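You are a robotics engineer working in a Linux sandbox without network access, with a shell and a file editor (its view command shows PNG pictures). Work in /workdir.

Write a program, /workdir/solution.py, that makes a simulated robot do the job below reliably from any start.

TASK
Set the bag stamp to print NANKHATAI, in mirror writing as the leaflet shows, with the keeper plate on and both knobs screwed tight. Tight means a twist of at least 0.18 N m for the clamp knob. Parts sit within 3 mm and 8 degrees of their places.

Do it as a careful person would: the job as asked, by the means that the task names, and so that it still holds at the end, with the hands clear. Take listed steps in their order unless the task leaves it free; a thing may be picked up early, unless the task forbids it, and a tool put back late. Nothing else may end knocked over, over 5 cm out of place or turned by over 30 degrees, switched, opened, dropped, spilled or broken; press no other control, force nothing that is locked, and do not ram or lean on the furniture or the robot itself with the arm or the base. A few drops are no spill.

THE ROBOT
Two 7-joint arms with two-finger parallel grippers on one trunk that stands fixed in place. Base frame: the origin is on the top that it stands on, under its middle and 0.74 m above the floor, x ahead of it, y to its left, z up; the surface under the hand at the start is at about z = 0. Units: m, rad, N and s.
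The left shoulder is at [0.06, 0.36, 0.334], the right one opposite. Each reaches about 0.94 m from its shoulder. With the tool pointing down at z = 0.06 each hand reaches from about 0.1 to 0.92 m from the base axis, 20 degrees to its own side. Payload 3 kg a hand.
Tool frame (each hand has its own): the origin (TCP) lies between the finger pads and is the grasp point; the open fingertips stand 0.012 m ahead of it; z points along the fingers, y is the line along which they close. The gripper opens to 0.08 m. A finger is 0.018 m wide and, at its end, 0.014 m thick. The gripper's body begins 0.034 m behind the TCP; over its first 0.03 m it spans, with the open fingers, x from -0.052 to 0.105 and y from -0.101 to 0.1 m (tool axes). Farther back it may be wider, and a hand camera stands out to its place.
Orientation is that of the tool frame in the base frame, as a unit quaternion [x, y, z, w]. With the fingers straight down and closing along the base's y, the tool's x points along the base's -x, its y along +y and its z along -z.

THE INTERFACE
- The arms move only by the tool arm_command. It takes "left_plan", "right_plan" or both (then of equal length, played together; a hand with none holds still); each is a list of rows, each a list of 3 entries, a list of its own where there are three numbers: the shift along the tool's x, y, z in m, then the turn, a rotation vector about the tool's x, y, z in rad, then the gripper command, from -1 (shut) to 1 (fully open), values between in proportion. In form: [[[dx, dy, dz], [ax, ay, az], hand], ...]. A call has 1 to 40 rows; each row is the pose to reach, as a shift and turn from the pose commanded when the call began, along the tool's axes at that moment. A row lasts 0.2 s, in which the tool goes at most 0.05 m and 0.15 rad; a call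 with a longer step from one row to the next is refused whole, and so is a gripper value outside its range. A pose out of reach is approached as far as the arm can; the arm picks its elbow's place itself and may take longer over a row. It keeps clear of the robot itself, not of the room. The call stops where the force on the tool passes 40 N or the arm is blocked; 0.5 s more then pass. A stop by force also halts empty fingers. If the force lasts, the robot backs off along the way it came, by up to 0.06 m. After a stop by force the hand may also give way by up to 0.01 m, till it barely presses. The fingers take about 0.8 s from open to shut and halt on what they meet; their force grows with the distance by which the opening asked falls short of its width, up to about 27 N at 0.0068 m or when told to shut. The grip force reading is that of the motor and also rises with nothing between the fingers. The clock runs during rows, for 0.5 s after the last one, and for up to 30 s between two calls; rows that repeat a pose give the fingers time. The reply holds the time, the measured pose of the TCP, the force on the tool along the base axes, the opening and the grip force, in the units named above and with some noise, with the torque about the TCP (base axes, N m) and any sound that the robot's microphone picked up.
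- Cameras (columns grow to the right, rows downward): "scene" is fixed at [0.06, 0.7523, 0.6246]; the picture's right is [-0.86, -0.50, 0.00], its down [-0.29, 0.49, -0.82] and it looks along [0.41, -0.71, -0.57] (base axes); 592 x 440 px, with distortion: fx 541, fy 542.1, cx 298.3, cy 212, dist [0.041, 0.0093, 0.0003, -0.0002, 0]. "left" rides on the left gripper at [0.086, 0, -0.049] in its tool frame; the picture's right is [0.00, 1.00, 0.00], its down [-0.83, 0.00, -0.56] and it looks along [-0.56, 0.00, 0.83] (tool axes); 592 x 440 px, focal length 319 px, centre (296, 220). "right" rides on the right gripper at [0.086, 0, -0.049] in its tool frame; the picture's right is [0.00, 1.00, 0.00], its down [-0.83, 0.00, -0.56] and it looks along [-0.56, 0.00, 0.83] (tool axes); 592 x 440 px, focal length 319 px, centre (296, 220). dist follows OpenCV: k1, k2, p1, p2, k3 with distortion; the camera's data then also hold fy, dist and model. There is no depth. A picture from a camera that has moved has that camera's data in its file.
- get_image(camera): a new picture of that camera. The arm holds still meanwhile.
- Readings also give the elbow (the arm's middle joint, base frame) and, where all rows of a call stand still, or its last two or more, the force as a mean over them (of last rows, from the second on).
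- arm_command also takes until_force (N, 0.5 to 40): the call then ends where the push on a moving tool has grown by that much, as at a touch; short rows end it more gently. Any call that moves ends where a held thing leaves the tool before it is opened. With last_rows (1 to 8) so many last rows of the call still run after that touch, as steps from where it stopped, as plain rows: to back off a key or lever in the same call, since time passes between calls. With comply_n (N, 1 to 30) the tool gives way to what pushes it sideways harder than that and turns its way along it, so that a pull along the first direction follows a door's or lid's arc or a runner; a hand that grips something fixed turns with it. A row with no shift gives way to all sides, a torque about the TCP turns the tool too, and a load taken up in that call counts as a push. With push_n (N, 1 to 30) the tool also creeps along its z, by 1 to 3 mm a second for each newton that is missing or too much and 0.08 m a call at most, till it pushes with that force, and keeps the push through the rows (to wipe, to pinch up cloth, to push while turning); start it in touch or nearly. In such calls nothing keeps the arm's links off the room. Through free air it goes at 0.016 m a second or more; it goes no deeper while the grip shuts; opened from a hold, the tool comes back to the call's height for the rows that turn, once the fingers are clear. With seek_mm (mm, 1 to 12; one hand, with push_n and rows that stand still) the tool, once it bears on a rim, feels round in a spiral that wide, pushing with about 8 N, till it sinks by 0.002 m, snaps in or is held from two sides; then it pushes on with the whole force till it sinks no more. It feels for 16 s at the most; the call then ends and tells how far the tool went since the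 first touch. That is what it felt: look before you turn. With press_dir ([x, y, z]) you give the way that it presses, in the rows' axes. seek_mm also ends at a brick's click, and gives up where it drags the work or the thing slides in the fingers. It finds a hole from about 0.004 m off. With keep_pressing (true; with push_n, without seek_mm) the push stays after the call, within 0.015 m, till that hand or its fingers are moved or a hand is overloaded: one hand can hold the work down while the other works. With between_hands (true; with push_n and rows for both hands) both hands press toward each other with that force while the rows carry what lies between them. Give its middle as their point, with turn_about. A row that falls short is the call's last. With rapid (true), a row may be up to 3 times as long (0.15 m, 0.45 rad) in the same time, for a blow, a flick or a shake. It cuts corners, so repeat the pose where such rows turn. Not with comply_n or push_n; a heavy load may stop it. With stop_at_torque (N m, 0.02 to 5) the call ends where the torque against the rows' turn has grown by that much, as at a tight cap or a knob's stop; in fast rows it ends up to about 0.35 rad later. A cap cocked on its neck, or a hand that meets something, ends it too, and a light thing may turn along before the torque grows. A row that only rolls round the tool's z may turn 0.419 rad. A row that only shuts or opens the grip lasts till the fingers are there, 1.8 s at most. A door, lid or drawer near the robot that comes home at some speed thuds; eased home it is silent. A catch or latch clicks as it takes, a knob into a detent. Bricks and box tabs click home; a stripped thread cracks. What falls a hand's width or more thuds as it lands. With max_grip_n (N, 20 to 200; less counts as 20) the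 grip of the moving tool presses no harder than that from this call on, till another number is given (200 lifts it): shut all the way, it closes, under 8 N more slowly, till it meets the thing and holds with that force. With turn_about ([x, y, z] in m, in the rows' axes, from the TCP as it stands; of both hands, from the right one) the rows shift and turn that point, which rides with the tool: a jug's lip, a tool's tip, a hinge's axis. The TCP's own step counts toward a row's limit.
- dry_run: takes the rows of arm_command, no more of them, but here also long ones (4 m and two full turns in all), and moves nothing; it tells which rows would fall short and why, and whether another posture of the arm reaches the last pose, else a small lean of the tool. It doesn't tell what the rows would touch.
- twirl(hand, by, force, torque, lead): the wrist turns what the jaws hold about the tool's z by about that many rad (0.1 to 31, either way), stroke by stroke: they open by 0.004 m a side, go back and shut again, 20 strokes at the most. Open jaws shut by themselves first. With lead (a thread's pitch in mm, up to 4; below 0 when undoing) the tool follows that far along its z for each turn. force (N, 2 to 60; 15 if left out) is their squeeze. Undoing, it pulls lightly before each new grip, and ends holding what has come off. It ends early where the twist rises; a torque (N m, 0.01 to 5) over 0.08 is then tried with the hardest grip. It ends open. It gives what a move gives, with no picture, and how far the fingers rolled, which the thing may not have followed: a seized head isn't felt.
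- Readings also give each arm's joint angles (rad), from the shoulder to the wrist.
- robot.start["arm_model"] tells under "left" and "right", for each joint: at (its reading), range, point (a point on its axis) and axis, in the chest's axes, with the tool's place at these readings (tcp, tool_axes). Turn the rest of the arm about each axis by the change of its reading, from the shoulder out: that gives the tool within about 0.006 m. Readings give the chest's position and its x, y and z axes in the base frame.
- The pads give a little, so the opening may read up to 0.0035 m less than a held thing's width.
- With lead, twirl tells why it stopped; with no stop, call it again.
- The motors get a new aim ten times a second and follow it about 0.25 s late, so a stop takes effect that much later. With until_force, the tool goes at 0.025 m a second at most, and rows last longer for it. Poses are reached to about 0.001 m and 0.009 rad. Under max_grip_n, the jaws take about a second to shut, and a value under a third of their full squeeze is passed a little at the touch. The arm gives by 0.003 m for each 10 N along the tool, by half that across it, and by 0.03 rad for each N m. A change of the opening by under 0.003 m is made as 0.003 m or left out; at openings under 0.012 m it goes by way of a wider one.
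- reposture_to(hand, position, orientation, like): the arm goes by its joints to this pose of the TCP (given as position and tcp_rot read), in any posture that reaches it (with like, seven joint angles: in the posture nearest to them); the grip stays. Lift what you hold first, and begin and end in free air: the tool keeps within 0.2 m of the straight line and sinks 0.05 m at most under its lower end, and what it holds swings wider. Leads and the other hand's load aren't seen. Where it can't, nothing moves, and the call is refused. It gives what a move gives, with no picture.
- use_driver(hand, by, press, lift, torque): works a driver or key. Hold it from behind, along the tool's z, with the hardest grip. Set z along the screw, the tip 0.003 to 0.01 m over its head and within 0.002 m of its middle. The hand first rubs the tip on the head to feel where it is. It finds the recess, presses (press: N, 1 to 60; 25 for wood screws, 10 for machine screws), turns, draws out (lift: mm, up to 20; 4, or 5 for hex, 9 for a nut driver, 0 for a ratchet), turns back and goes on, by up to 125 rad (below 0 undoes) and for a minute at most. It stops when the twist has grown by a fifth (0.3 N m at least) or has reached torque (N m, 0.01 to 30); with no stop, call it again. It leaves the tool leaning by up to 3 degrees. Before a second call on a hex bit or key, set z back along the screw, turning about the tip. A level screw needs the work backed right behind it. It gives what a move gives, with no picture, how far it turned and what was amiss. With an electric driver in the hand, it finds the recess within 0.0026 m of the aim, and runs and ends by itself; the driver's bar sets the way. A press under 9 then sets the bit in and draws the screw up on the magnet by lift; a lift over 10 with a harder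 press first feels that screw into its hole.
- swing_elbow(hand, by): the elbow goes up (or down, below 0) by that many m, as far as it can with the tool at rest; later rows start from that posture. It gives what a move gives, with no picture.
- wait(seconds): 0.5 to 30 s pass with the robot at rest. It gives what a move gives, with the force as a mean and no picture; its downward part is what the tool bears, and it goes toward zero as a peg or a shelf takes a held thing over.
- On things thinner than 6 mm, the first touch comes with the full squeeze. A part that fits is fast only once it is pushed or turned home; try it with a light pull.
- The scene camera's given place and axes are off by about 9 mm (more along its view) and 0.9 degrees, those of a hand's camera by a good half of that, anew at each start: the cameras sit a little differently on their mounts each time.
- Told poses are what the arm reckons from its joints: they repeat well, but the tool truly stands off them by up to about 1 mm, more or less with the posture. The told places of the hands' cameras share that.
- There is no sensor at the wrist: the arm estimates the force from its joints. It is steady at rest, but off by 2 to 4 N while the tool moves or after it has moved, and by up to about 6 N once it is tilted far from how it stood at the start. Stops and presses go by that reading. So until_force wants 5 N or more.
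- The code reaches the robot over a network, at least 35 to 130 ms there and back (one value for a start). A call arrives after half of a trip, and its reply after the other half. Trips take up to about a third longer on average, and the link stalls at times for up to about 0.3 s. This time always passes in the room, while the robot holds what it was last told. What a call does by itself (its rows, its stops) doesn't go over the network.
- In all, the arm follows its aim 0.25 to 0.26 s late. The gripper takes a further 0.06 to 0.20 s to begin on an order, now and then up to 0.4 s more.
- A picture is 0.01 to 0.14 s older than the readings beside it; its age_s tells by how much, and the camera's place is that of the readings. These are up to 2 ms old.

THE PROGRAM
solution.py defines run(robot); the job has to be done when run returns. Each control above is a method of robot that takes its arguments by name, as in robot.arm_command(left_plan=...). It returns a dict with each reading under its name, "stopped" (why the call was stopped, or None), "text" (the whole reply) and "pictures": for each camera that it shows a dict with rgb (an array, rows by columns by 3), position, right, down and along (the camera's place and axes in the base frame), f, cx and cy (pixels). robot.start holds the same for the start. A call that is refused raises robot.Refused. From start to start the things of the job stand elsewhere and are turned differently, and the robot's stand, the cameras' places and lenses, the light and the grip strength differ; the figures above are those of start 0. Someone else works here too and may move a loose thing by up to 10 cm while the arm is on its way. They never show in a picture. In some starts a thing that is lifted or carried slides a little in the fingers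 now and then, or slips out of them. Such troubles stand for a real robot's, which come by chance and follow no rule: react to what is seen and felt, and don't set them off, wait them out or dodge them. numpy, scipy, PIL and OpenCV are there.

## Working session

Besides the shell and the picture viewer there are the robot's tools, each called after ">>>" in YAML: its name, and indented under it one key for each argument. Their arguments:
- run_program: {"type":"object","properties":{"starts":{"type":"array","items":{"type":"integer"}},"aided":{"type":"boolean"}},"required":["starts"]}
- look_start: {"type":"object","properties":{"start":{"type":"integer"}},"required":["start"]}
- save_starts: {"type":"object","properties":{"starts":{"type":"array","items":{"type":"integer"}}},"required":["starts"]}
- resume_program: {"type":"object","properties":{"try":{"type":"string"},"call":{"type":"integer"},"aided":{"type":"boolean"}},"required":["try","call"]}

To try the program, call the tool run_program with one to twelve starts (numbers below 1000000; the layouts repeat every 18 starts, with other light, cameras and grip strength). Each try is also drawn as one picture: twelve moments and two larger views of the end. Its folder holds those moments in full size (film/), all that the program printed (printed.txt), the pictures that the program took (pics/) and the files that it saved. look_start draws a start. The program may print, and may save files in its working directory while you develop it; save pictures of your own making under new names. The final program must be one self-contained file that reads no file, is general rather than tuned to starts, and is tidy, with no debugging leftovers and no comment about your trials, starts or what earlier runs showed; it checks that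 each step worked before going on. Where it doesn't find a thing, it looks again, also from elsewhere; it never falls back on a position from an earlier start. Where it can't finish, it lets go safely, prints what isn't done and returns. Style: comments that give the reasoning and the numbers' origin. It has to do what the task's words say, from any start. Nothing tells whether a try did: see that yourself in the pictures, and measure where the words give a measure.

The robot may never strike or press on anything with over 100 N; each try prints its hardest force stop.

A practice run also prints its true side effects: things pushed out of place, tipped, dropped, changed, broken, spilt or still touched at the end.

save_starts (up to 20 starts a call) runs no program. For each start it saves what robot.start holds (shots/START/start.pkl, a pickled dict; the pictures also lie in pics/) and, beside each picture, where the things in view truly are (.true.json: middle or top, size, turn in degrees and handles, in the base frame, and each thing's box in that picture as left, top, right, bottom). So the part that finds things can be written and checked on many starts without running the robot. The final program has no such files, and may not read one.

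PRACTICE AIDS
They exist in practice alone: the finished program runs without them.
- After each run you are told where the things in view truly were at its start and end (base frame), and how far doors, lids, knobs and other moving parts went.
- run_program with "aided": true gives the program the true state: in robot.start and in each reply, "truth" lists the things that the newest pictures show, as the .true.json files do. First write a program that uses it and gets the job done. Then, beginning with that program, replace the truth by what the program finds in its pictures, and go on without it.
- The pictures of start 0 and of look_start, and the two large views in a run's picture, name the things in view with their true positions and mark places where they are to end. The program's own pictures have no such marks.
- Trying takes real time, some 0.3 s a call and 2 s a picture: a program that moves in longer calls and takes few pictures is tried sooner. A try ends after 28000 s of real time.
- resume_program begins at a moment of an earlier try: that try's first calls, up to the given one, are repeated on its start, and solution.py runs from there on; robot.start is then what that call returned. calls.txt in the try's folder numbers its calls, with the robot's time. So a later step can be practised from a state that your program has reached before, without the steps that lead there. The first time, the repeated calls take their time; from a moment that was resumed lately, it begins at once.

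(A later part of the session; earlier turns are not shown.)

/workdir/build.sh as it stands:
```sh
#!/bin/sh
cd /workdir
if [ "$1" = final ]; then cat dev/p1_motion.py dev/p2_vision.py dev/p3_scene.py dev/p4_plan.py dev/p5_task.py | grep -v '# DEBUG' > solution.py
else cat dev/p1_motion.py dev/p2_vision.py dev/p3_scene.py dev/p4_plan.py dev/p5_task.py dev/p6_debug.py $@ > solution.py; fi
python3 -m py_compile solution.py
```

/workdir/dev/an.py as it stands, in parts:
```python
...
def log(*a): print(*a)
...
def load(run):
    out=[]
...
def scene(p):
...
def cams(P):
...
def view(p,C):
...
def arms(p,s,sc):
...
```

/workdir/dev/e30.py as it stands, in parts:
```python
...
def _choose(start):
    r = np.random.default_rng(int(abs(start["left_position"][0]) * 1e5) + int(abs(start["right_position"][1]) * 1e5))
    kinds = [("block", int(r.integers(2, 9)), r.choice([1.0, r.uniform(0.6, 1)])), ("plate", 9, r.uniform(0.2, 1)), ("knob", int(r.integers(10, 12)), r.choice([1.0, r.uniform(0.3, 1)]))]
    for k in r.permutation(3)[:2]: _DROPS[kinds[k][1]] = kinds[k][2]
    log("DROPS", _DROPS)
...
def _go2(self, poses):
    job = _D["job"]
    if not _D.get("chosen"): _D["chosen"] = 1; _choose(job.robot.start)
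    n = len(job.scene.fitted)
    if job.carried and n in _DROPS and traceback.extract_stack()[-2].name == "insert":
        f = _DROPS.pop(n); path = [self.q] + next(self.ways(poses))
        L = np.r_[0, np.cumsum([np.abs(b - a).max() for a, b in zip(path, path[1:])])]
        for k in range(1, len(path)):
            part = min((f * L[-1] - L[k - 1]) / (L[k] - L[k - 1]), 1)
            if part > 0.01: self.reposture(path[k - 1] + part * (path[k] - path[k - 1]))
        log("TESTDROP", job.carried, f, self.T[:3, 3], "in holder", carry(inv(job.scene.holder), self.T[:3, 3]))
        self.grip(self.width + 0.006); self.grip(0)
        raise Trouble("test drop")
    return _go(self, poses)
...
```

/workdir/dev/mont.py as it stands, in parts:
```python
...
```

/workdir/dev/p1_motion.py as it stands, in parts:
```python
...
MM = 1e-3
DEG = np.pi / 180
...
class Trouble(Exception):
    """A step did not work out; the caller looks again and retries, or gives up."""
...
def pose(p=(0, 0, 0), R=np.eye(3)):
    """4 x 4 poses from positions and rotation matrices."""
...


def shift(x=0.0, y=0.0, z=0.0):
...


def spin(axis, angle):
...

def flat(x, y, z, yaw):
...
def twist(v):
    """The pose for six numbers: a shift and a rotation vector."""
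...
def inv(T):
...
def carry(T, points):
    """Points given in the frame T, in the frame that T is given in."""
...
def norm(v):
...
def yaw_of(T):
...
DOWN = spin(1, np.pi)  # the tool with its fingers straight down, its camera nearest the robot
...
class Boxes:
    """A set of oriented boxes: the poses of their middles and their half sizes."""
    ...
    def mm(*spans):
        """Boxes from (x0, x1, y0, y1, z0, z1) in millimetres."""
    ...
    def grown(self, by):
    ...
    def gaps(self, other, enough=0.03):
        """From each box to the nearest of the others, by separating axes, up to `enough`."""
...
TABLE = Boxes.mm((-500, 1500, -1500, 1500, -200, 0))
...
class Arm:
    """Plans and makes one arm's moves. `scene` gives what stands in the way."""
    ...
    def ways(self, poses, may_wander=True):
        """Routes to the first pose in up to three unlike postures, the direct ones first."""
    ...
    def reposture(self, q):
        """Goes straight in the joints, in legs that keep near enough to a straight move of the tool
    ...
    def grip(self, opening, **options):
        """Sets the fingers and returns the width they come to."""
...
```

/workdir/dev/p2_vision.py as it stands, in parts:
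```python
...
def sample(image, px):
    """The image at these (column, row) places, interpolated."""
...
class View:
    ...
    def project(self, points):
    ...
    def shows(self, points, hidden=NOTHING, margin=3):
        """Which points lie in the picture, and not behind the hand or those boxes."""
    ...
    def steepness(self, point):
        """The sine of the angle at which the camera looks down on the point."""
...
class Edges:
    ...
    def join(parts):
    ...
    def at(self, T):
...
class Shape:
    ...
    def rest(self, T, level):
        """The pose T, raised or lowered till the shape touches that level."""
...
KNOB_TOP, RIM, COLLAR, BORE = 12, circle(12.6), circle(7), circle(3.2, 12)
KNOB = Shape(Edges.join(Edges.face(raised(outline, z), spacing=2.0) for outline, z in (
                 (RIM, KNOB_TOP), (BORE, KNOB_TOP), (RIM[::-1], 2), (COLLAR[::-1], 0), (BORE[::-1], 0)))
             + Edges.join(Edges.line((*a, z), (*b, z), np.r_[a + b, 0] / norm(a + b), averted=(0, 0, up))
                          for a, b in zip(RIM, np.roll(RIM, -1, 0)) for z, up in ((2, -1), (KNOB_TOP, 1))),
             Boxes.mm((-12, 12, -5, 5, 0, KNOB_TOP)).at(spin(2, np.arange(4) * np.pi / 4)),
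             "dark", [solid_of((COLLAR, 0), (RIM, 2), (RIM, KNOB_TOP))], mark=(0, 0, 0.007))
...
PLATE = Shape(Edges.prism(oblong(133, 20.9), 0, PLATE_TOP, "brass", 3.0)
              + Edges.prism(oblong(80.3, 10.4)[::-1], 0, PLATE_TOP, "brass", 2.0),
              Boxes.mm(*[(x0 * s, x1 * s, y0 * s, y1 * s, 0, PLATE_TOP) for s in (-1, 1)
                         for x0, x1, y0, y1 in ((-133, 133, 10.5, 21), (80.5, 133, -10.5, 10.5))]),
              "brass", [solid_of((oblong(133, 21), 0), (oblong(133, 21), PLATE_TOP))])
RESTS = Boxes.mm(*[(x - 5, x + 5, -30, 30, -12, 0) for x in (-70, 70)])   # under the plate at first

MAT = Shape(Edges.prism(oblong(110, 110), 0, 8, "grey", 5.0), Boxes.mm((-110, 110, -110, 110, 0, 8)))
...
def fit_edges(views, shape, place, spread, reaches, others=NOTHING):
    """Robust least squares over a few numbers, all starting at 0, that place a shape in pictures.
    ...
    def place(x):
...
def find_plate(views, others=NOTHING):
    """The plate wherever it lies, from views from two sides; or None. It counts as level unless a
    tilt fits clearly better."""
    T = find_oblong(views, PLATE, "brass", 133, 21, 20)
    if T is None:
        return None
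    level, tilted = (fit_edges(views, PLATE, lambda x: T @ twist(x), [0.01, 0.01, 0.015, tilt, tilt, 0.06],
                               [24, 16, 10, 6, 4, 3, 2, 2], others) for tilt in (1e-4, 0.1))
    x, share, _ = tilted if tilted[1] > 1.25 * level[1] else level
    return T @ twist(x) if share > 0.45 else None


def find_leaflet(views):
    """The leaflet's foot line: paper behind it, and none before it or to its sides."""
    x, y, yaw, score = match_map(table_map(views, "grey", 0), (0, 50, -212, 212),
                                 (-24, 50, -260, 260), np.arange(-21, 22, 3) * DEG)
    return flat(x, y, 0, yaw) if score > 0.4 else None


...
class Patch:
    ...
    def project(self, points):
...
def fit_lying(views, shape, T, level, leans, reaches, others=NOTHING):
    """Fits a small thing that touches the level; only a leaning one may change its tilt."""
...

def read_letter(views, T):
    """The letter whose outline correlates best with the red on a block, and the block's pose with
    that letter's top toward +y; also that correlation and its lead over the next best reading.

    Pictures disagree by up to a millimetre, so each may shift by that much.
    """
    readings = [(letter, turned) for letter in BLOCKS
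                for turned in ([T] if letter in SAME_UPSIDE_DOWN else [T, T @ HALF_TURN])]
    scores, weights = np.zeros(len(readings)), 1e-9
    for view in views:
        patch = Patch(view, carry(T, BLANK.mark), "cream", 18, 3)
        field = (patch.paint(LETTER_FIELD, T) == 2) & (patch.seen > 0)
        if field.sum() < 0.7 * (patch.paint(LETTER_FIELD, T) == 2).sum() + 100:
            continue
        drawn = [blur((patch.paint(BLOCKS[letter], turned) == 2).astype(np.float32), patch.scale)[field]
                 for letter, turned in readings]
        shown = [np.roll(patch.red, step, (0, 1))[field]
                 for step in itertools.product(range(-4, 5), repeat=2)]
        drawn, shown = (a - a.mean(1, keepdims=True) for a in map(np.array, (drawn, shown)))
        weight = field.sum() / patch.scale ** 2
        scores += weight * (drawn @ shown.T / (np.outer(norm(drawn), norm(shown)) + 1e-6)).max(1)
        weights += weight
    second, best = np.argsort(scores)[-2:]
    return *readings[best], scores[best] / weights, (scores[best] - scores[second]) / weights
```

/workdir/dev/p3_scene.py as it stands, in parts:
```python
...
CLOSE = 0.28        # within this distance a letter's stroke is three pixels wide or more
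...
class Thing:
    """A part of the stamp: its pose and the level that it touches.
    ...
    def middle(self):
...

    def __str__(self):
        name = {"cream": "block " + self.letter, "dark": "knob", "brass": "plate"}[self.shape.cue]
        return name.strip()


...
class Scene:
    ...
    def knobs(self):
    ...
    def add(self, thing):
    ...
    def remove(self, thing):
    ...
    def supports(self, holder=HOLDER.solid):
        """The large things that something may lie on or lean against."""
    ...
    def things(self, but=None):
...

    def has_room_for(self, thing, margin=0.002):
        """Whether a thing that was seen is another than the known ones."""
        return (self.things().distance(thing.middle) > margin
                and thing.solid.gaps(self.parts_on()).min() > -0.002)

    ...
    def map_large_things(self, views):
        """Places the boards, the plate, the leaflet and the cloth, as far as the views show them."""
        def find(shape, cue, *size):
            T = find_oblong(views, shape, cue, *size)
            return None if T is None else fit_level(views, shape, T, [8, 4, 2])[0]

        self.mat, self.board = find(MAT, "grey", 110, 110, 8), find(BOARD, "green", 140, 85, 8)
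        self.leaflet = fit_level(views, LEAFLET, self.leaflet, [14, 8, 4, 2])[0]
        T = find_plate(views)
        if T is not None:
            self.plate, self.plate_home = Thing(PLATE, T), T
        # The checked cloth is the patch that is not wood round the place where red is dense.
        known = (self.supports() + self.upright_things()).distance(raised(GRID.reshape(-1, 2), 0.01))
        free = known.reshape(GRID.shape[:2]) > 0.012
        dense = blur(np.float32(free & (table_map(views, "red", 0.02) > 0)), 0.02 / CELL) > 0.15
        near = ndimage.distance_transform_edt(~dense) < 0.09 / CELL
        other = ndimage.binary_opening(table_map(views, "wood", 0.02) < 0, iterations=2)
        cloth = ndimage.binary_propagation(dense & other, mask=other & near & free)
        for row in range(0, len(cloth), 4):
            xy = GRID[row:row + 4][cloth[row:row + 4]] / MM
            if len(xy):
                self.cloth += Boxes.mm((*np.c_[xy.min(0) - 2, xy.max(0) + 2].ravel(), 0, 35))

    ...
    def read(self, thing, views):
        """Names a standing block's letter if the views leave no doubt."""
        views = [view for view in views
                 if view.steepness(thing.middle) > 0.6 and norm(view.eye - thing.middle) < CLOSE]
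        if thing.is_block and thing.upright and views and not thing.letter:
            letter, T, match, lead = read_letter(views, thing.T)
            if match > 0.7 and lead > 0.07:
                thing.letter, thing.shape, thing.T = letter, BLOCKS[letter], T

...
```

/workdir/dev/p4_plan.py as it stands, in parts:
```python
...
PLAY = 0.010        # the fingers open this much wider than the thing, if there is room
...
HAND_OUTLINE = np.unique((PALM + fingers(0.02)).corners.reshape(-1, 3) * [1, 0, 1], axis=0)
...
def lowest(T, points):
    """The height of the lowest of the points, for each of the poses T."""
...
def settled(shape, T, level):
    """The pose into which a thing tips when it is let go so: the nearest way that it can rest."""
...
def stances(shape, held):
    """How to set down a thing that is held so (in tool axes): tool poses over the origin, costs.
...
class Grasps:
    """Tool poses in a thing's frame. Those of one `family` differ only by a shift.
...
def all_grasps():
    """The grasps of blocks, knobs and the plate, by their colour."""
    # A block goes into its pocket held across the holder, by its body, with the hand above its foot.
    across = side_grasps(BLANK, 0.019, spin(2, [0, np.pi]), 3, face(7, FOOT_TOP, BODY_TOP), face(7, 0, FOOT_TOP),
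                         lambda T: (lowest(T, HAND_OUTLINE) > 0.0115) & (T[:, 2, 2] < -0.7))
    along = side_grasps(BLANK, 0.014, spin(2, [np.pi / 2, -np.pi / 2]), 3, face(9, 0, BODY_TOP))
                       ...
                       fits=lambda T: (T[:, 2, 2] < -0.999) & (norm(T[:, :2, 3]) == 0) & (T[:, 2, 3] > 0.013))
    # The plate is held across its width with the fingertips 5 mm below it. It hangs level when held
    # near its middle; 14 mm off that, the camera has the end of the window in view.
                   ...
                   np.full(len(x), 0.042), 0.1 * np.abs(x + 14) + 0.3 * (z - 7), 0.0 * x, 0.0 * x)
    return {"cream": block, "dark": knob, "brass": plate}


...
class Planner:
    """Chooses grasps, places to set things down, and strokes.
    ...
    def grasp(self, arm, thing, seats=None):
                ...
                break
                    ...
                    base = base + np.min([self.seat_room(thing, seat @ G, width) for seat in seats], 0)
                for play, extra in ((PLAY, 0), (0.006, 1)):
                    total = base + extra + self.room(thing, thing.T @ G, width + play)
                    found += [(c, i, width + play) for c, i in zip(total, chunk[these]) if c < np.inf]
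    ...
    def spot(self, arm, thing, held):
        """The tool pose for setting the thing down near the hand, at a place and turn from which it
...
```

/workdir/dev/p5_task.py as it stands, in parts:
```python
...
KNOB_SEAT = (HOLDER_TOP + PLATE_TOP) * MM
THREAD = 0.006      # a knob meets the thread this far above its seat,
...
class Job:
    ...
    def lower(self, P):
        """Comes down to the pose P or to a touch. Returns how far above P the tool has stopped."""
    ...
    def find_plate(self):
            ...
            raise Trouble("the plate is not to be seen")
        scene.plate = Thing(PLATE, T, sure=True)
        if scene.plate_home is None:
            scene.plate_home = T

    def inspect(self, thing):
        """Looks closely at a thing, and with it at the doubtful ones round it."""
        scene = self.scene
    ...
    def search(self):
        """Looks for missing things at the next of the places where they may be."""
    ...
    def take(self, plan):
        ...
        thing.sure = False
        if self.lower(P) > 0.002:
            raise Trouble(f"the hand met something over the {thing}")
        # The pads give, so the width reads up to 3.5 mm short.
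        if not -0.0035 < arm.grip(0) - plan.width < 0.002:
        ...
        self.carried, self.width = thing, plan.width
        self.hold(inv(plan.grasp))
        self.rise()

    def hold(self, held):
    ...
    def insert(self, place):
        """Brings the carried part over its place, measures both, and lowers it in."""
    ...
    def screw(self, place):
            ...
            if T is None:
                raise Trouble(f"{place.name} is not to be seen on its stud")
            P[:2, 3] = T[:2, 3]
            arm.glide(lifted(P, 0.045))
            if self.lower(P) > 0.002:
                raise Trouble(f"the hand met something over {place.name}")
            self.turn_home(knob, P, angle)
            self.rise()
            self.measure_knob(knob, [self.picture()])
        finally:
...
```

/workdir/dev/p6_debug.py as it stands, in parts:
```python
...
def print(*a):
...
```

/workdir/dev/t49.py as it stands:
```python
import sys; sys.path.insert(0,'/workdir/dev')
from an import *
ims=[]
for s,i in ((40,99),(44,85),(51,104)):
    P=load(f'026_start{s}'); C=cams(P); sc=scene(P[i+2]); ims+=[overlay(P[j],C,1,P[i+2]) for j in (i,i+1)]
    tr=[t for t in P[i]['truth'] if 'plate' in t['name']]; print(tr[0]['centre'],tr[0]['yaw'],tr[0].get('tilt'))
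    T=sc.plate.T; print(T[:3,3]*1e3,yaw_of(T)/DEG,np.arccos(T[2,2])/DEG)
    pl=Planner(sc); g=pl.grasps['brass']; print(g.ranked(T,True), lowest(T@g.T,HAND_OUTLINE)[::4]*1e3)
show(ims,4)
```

View /workdir/v/a.png

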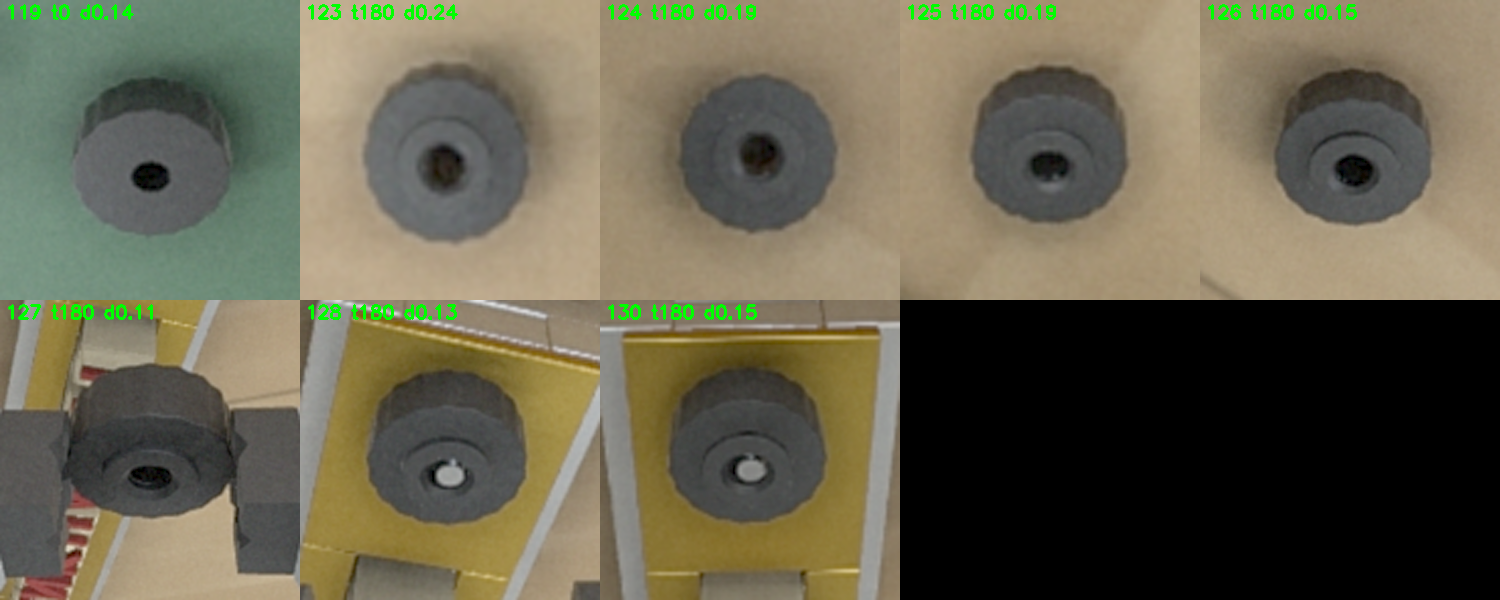

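```bash
cd /workdir; export OMP_NUM_THREADS=1; cat > dev/t52.py <<'E'
import sys; sys.path.insert(0,'/workdir/dev')
from an import *
def profile(view,T):
    top=carry(T,[0,0,.006])+[0,0,.006]
    to=view.eye-top; a=np.arctan2(to[1],to[0])+np.arange(-60,61,10)*DEG
    r=np.arange(4.5,11.1,.5)*MM
    pts=top+r[:,None,None]*np.c_[np.cos(a),np.sin(a),0*a]
    return np.log(sample(view.rgb,view.project(pts)).mean(-1)).mean(1), view.shows(pts.reshape(-1,3)).all()
rows=[]
for run in sorted(glob.glob('/workdir/runs/02[56]_start*')):
    run=run.split('/')[-1]; P=load(run); C=cams(P)
    for i,p in enumerate(P[:-1]):
        if i<17: continue
        sc=scene(P[i+1]); ks=[k for k in sc.knobs if k.upright]
        if not ks: continue
        v=None
        eye=np.array(p['position'])
        for k in ks:
            d=norm(eye-k.middle); s=(eye[2]-k.middle[2])/d
            if d>.28 or s<.55: continue
            v=v or view(p,C)
            if not v.shows(carry(k.T,KNOB.corners),sc.things(k)).mean()>.9: continue
            T,share,hits=fit_lying([v],KNOB,k.T,k.level,False,[5,3,2],sc.things(k))
            if share<.5: continue
            pr,ok=profile(v,T)
            flipped=run=='026_start36' and i>120
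            rows.append((run,i,p['label'],d,np.arccos(s)/DEG,share,flipped,pr))
pickle.dump(rows,open('/tmp/rows.pkl','wb'))
E
time python3 dev/t52.py; python3 - <<'E'
import pickle,numpy as np
np.set_printoptions(precision=2,suppress=True,linewidth=190)
rows=pickle.load(open('/tmp/rows.pkl','rb'))
def dip(pr): 
    # r = 4.5 + .5k
    return max(min(pr[max(k-3,0)],pr[k+3])-pr[k] for k in range(3,9))
for r in rows:
    if r[6]: print(r[:3],'%.2f %.0f %.2f'%r[3:6],r[7]-r[7][-2],'%.3f'%dip(r[7]))
up=[r for r in rows if not r[6]]; print(len(up)); d=np.array([dip(r[7]) for r in up]); print(np.percentile(d,[50,90,99,100]))
for k in np.argsort(-d)[:10]: r=up[k]; print(r[:3],'%.2f %.0f %.2f'%r[3:6],r[7]-r[7][-2],'%.3f'%d[k])
E
```

```text
('026_start36', 123, 'look') 0.23 17 0.82 [ 0.08  0.08  0.07  0.04 -0.04 -0.14 -0.13 -0.08 -0.06 -0.04 -0.03 -0.01  0.    0.  ] 0.091
('026_start36', 124, 'look') 0.19 8 0.95 [-0.    0.05  0.04  0.03  0.02 -0.01 -0.04 -0.04 -0.04 -0.04 -0.03 -0.01  0.    0.  ] 0.026
('026_start36', 125, 'look') 0.19 36 0.86 [ 0.05  0.07  0.07 -0.03 -0.14 -0.16 -0.11 -0.07 -0.04 -0.03 -0.02 -0.01  0.    0.02] 0.117
244
[0.   0.01 0.02 0.03]
('026_start40', 157, 'look') 0.22 20 0.88 [-0.05 -0.06 -0.08 -0.08 -0.06 -0.04 -0.03 -0.03 -0.02 -0.02 -0.02 -0.01  0.    0.01] 0.032
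('026_start39', 23, 'look') 0.19 36 0.93 [-0.01 -0.01 -0.02 -0.03 -0.03 -0.03 -0.01  0.    0.01  0.01  0.   -0.    0.    0.01] 0.020
('026_start40', 139, 'look') 0.26 38 0.93 [-0.04 -0.03 -0.01  0.01  0.   -0.01 -0.03 -0.03 -0.03 -0.02 -0.01 -0.01  0.    0.01] 0.019
('025_start31', 79, 'take') 0.16 44 0.99 [ 0.    0.   -0.01 -0.01 -0.01 -0.01  0.01  0.02  0.02  0.01  0.   -0.    0.    0.01] 0.019
('026_start40', 179, 'look') 0.26 38 0.94 [-0.   -0.   -0.01 -0.02 -0.02 -0.01  0.    0.01  0.01  0.01  0.01  0.    0.    0.02] 0.018
('026_start36', 18, 'look') 0.24 50 0.96 [ 0.   -0.   -0.01 -0.01 -0.01 -0.02 -0.03 -0.03 -0.03 -0.02 -0.01 -0.01  0.    0.01] 0.017
('026_start48', 22, 'look') 0.19 36 0.90 [-0.    0.   -0.   -0.01 -0.02 -0.02 -0.01 -0.    0.   -0.   -0.   -0.    0.    0.01] 0.016
('026_start51', 199, 'look') 0.22 40 0.94 [-0.   -0.02 -0.03 -0.03 -0.02 -0.01 -0.01 -0.01 -0.01 -0.   -0.   -0.    0.    0.01] 0.016
('026_start51', 149, 'look') 0.22 40 0.96 [ 0.   -0.01 -0.02 -0.02 -0.02 -0.01 -0.01 -0.   -0.   -0.   -0.   -0.    0.    0.01] 0.015
('025_start28', 28, 'look') 0.19 36 0.96 [-0.02 -0.04 -0.04 -0.04 -0.03 -0.03 -0.02 -0.02 -0.01 -0.01 -0.   -0.    0.    0.  ] 0.015
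real	0m15.548s
user	0m14.773s
sys	0m0.707s
```

```bash
cd /workdir; for d in runs/025_* runs/026_*; do echo -n "$d: "; grep -h "\] knob \[" $d/log.txt | python3 -c "
import sys,re
out=[]
for l in sys.stdin:
    f=eval(re.search(r'knob (\[.*?\)\])',l).group(1).replace('np.float64',''))
    b=max(f,key=lambda x:x[0]*x[1]); out.append('%.1f(%.2f)'%(b[2],b[0]))
print(' '.join(out))"; done; cat dev/sub.py
```

```text
runs/025_start19: 28.1(0.93) 22.7(0.96) 27.7(0.93) 22.6(0.90)
runs/025_start23: 27.9(0.94) 23.8(0.96) 27.5(0.86) 22.2(0.90)
runs/025_start25: 27.8(0.97) 22.3(0.94) 27.9(0.97) 21.8(0.91)
runs/025_start27: 27.5(0.96) 21.9(0.94) 27.7(0.91) 21.9(0.93)
runs/025_start28: 27.9(0.94) 22.2(0.93) 27.5(0.96) 22.5(0.91)
runs/025_start29: 28.3(0.97) 22.6(0.96) 27.8(0.96) 22.2(0.96)
runs/025_start31: 27.0(0.90) 22.1(0.91) 28.6(0.94) 22.3(0.90)
runs/025_start32: 27.0(0.94) 22.1(0.90) 27.6(0.97) 22.2(0.96)
runs/025_start34: 26.5(0.93) 21.4(0.90) 27.8(0.94) 22.3(0.89)
runs/026_start36: 27.6(0.97) 24.9(0.49) 26.6(0.87) 22.0(0.90) 21.9(0.93) 21.2(0.91) 20.7(0.81)
runs/026_start38: 28.0(0.94) 22.6(0.94) 27.6(0.91) 21.9(0.91)
runs/026_start39: 28.0(0.97) 22.1(0.91) 27.9(0.93) 22.9(0.93)
runs/026_start40: 
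runs/026_start42: 
runs/026_start44: 
runs/026_start48: 27.8(0.96) 23.5(0.96) 28.1(0.94) 22.6(0.89)
runs/026_start51: 
runs/026_start53: 27.6(0.94) 21.7(0.88) 27.7(0.97) 21.9(0.94)
def sub(path, old, new):
    path='/workdir/dev/'+{1:'p1_motion',2:'p2_vision',3:'p3_scene',4:'p4_plan',5:'p5_task',6:'p6_debug'}[path]+'.py'
    s=open(path).read(); assert s.count(old)==1,(path,old[:70],s.count(old)); open(path,'w').write(s.replace(old,new))
def cut(path, start, end, new):
    path='/workdir/dev/'+{1:'p1_motion',2:'p2_vision',3:'p3_scene',4:'p4_plan',5:'p5_task',6:'p6_debug'}[path]+'.py'
    s=open(path).read(); assert s.count(start)==1,(path,start,s.count(start)); a=s.index(start); b=s.index(end,a) if end else len(s); open(path,'w').write(s[:a]+new+s[b:])
```

```bash
cd /workdir; export OMP_NUM_THREADS=1; mkdir -p dev/bak027; cp dev/p[1-6]_{motion,vision,scene,plan,task,debug}.py dev/bak027/ 2>/dev/null; python3 - <<'E'
import sys; sys.path.insert(0,'/workdir/dev'); from sub import *
# vision: tilted plate, collar
cut(2,'''    level, tilted = (fit_edges(views, PLATE''','''def find_leaflet''','''
    def fit(start, tilt):
        x, share, _ = fit_edges(views, PLATE, lambda x: start @ twist(x), [0.01, 0.01, 0.015, tilt, tilt, 0.06],
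                                [24, 16, 10, 6, 4, 3, 2, 2], others)
        return share, start @ twist(x)

    level = fit(T, 1e-4)
    tilted = max((fit(T @ spin(0, roll * DEG), 0.1) for roll in (0, -25, 25)), key=lambda found: found[0])
    share, T = tilted if tilted[0] > 1.25 * level[0] else level
    return T if share > 0.45 else None


''')
sub(2,'''def read_letter(views, T):''','''def shows_collar(view, middle):
    """Whether the knob there lies collar up. The collar's near wall then draws an arc on its top that
    is some 10 % darker than the face to both sides; a plain top varies by 3 % at most."""
    towards = view.eye - middle
    angles = np.arctan2(towards[1], towards[0]) + np.arange(-60, 61, 10) * DEG
    arcs = np.multiply.outer(np.arange(4.5, 10.1, 0.5), np.c_[np.cos(angles), np.sin(angles), 0 * angles])
    light = np.log(sample(view.rgb, view.project(middle + (arcs + [0, 0, KNOB_TOP / 2]) * MM))).mean((1, 2))
    return (np.minimum(light[:-6], light[6:]) - light[3:-3]).max() > 0.055


def read_letter(views, T):''')
# scene
sub(3,'''    def __str__(self):
        name =''','''    def turn_over(self):
        """Notes that a knob lies the other way up."""
        self.T = self.shape.rest(self.T @ spin(0, np.pi), self.level)

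    def __str__(self):
        name =''')
sub(3,'''        """Names a standing block's letter if the views leave no doubt."""
        views = [view for view in views
                 if view.steepness(thing.middle) > 0.6 and norm(view.eye - thing.middle) < CLOSE]
''','''        """Names a standing block's letter if the views leave no doubt; tells if a knob is upside down."""
        views = [view for view in views
                 if view.steepness(thing.middle) > 0.6 and norm(view.eye - thing.middle) < CLOSE]
        if thing.shape is KNOB and thing.upright and any(shows_collar(view, thing.middle) for view in views):
            thing.turn_over()
''')
sub(3,'''    def has_room_for(self''','''    def bear_plate(self, T):
        """The plate's pose, set right in height by what it lies on, as pictures may be 3 mm off."""
        under, solid = TABLE + self.supports() + self.things(but=self.plate), PLATE.solid.grown([-0.002, -0.002, 0])
        poses = [shift(z=dz) @ T for dz in np.linspace(-0.003, 0.003, 31)]
        lowest_free = np.argmax([solid.at(T).gaps(under).min() > 0 for T in poses])
        return poses[lowest_free] if lowest_free else T

    def has_room_for(self''')
sub(3,'''            self.plate, self.plate_home = Thing(PLATE, T), T
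''','''            self.plate, self.plate_home = Thing(PLATE, T), flat(*T[:2, 3], RESTS_TOP * MM, yaw_of(T))
''')
sub(2,'''RESTS = Boxes.mm(*[(x - 5, x + 5, -30, 30, -12, 0) for x in (-70, 70)])   # under the plate at first
''','''RAIL = 0.0105       # the width of the strips to both sides of the plate's window
RESTS = Boxes.mm(*[(x - 5, x + 5, -30, 30, -12, 0) for x in (-70, 70)])   # under the plate at first
RESTS_TOP = 20
''')
sub(5,'''        scene.plate = Thing(PLATE, T, sure=True)
        if scene.plate_home is None:
            scene.plate_home = T
''','''        if scene.plate_home is None:
            scene.plate_home = flat(*T[:2, 3], RESTS_TOP * MM, yaw_of(T))
        scene.plate = Thing(PLATE, scene.bear_plate(T), sure=True)
        log("plate", T[:3, 3] / MM, scene.plate.T[2, 3] / MM, "yaw", yaw_of(T) / DEG, "roll, pitch", np.arcsin(T[2, 1::-1]) / DEG, [(t["centre"], t["yaw"], t["tilt"]) for t in _D["last"] if "plate" in t["name"] and "tilt" in t])  # DEBUG
''')
# grasps
cut(4,'''    # The plate is held across its width''','''    return {"cream"''','''    # The plate is held across its width with the fingertips 5 mm below it, if its support lets them.
    # It hangs level when held near its middle; 14 mm off that, the camera has the window's end in view.
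    # Where one side is blocked, it can be taken by a rail, with a finger in the window, and put back
    # on its rests.
    x, rail, z, turns = (a.ravel() for a in np.meshgrid([-14, -30, 0, 20], [0, -1, 1], [7, 9, 11, 13.5], [0, 180]))
    plate = Grasps(spin(2, turns * DEG) @ pose(np.c_[x * MM, rail * (0.021 - RAIL / 2), z * MM]) @ DOWN,
                   turns + rail + 1j * x, np.where(rail, RAIL, 0.042), 0.1 * np.abs(x + 14) + 0.3 * (z - 7),
                   2.0 * np.abs(rail), np.where(rail, np.inf, 0))
''')
sub(4,'''                for play, extra in ((PLAY, 0), (0.006, 1)):
''','''                for play, extra in ((0.006, 1),) if width == RAIL else ((PLAY, 0), (0.006, 1)):
''')
sub(5,'''        if self.lower(P) > 0.002:
            raise Trouble(f"the hand met something over the {thing}")
''','''        # A plate that lies flat offers only its 4 mm, so the fingertips go right down to its support.
        grasp = plan.grasp @ shift(z=0.002 if thing.shape is PLATE and plan.grasp[2, 3] > 0.012 else 0)
        if self.lower(thing.T @ grasp) > 0.002:
            raise Trouble(f"the hand met something over the {thing}")
''')
sub(5,'''        self.hold(inv(plan.grasp))
''','''        self.hold(inv(grasp))
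''')
sub(5,'''                raise Trouble(f"{place.name} is not to be seen on its stud")
''','''                raise Trouble(f"{place.name} is not to be seen on its stud")
            if not knob.turned and T[2, 3] < KNOB_SEAT + THREAD / 3:
                # Upside down, a knob doesn't catch the thread and drops right onto the plate.
                knob.T, knob.level = T, KNOB_SEAT
                knob.turn_over()
                scene.add(scene.fitted.pop(place))
                raise Trouble(f"{place.name} is upside down")
''')
E
cat > dev/t53.py <<'E'
import sys; sys.path.insert(0,'/workdir/dev')
from an import *
P=load('026_start36'); C=cams(P); p=P[126]; sc=scene(p); L,R=arms(p,0,sc); pl=Planner(sc)
k=sc.knobs[0]
for i in (123,124,125,126): print(i,shows_collar(view(P[i],C),k.middle))
k.turn_over(); print(k.T, k.middle)
def step(k):
    t=time.time(); plan=pl.grasp(R,k); print('plan',plan and plan.cost,time.time()-t)
    Pp=k.T@plan.grasp; print(' tilt',np.arcsin(Pp[2,0])/DEG,'low',lowest(Pp,HAND_OUTLINE)/MM,'centre in tool',carry(inv(Pp),k.middle)/MM)
    held=inv(plan.grasp); (st,),(c,)=stances(KNOB,held[None]); print(' stance tilt',np.arcsin(st[2,0])/DEG,c,'low',lowest(st,HAND_OUTLINE)/MM,'knob z axis',(st@held)[:3,2])
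    R.width=.025; R.T=Pp; sc.remove(k); f=pl.spot(R,k,held); print(' spot',f[0][:3,3],f[1])
    k.T=settled(KNOB,f[0]@held,f[1]); k.level=f[1]; sc.add(k); print(' ->',k.T[:3,2],k.middle)
step(k); step(k)
E
python3 dev/t53.py; python3 dev/t49.py
```

```text
123 True
124 False
125 True
126 True
[[ 1.   -0.    0.    0.47]
 [-0.   -1.    0.   -0.23]
 [ 0.   -0.   -1.    0.01]
 [ 0.    0.    0.    1.  ]] [ 0.47 -0.23  0.01]
plan 14.187830516869402 0.04000353813171387
 tilt -30.000001309987056 low 1.1076954333982554 centre in tool [ 1.54  0.   10.66]
 stance tilt 52.99999999999999 9.793329702608762 low 4.016675743478096 knob z axis [-0.99  0.   -0.12]
 spot [ 0.39 -0.06  0.02] 0.0
 -> [-0.77 -0.64 -0.  ] [ 0.38 -0.07  0.01]
plan 8.740380595200424 0.0860147476196289
 tilt -30.017400970854577 low 5.70654256807356 centre in tool [-2.93  0.   10.93]
 stance tilt 52.99999999999999 2.874325437677798 low 1.3141864058055057 knob z axis [-0.12 -0.    0.99]
 spot [ 0.38 -0.06  0.02] 0.0
 -> [-0. -0.  1.] [ 0.38 -0.07  0.01]
[0.352, -0.085, 0.002] 11.0 0
[351.7  -84.65  -0.39] 11.148021011964865 1.0731768324341125e-05
(array([ 6,  7, 23, 22, 15, 14, 30, 31]), array([1.95, 1.95, 3.35, 3.35, 3.55, 3.55, 5.35, 5.35])) [-5.39 -1.39 -5.39 -1.39 -5.39 -1.39 -5.39 -1.39 -5.39 -1.39 -5.39 -1.39 -5.39 -1.39 -5.39 -1.39 -5.39 -1.39 -5.39 -1.39 -5.39 -1.39 -5.39 -1.39]
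[0.373, -0.277, 0.002] -10.0 0
[ 374.03 -277.33   -1.37] 170.39797689043087 1.5812109207457903e-05
(array([], dtype=int64), array([], dtype=float64)) [-6.37 -2.37 -6.37 -2.37 -6.37 -2.37 -6.37 -2.37 -6.37 -2.37 -6.37 -2.37 -6.37 -2.37 -6.37 -2.37 -6.37 -2.37 -6.37 -2.37 -6.37 -2.37 -6.37 -2.37]
[0.36, -0.111, 0.01] 3.0 0
[ 360.43 -110.21    7.77] 2.5930031409513137 2.3737364141224494e-05
(array([ 1,  0,  2,  3,  4,  5, 17, 16,  9,  8,  7,  6, 19, 18, 10, 11, 20, 21, 13, 12, 22, 23, 24, 25, 15, 14, 26, 27, 28, 29, 30, 31]), array([0.  , 0.  , 0.6 , 0.6 , 1.2 , 1.2 , 1.4 , 1.4 , 1.6 , 1.6 , 1.95, 1.95, 2.  , 2.  , 2.2 , 2.2 , 2.6 , 2.6 , 2.8 , 2.8 , 3.35, 3.35, 3.4 , 3.4 , 3.55, 3.55, 4.  , 4.  , 4.6 , 4.6 ,
       5.35, 5.35])) [2.77 6.77 2.77 6.77 2.77 6.77 2.77 6.77 2.77 6.77 2.77 6.77 2.77 6.77 2.77 6.77 2.77 6.77 2.77 6.77 2.77 6.77 2.77 6.77]
```

```bash
cd /workdir; export OMP_NUM_THREADS=1; cat > dev/e32.py <<'E'


# ---- stress test: plate drops and an upside-down knob ----
PATIENCE = 1900
_E = {}
def _choose(start):
    r = np.random.default_rng(int(abs(start["left_position"][0]) * 1e5) + int(abs(start["right_position"][1]) * 1e5))
    _E["drops"] = [r.uniform(0.88, 1), r.uniform(0.6, 0.9), r.uniform(0.1, 0.7)]; _E["blind"] = r.uniform() < 0.35
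    log("DROPS", _E)
_go = Arm.go
def _go2(self, poses):
    job = _D["job"]
    if not _E: _choose(job.robot.start)
    if job.carried and job.carried.shape is PLATE and _E["drops"] and traceback.extract_stack()[-2].name == "insert":
        f = _E["drops"].pop(); path = [self.q] + next(self.ways(poses))
        L = np.r_[0, np.cumsum([np.abs(b - a).max() for a, b in zip(path, path[1:])])]
        for k in range(1, len(path)):
            part = min((f * L[-1] - L[k - 1]) / (L[k] - L[k - 1]), 1)
            if part > 0.01: self.reposture(path[k - 1] + part * (path[k] - path[k - 1]))
        log("TESTDROP", job.carried, f, self.T[:3, 3], "in holder", carry(inv(job.scene.holder), self.T[:3, 3]))
        self.grip(self.width + 0.006); self.grip(0)
        raise Trouble("test drop")
    return _go(self, poses)
Arm.go = _go2
_shows = shows_collar
def shows_collar(view, middle):
    r = _shows(view, middle)
    if r: log("COLLAR", middle, "blind" * _E.get("blind", 0))
    return r and not (_E.get("blind") and not _E.get("felt"))
_complete = Job.complete
def _complete2(self, place):
    if place.name == "knob 2":
        for k in self.scene.knobs:
            if k.upright: k.turn_over(); log("MISLABEL", k.middle)
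    return _complete(self, place)
Job.complete = _complete2
class _Skip(Exception): pass
def _skip(self, *a): raise _Skip()
Job.turn_home = _skip
_screw = Job.screw
def _screw2(self, place):
    if place.name == "knob 1": return self.tight.append(place)
    try: _screw(self, place)
    except _Skip: self.tight.append(place)
    except Trouble: _E["felt"] = 1; raise
Job.screw = _screw2
E
./build.sh dev/e32.py
```

```text
(no output)
```

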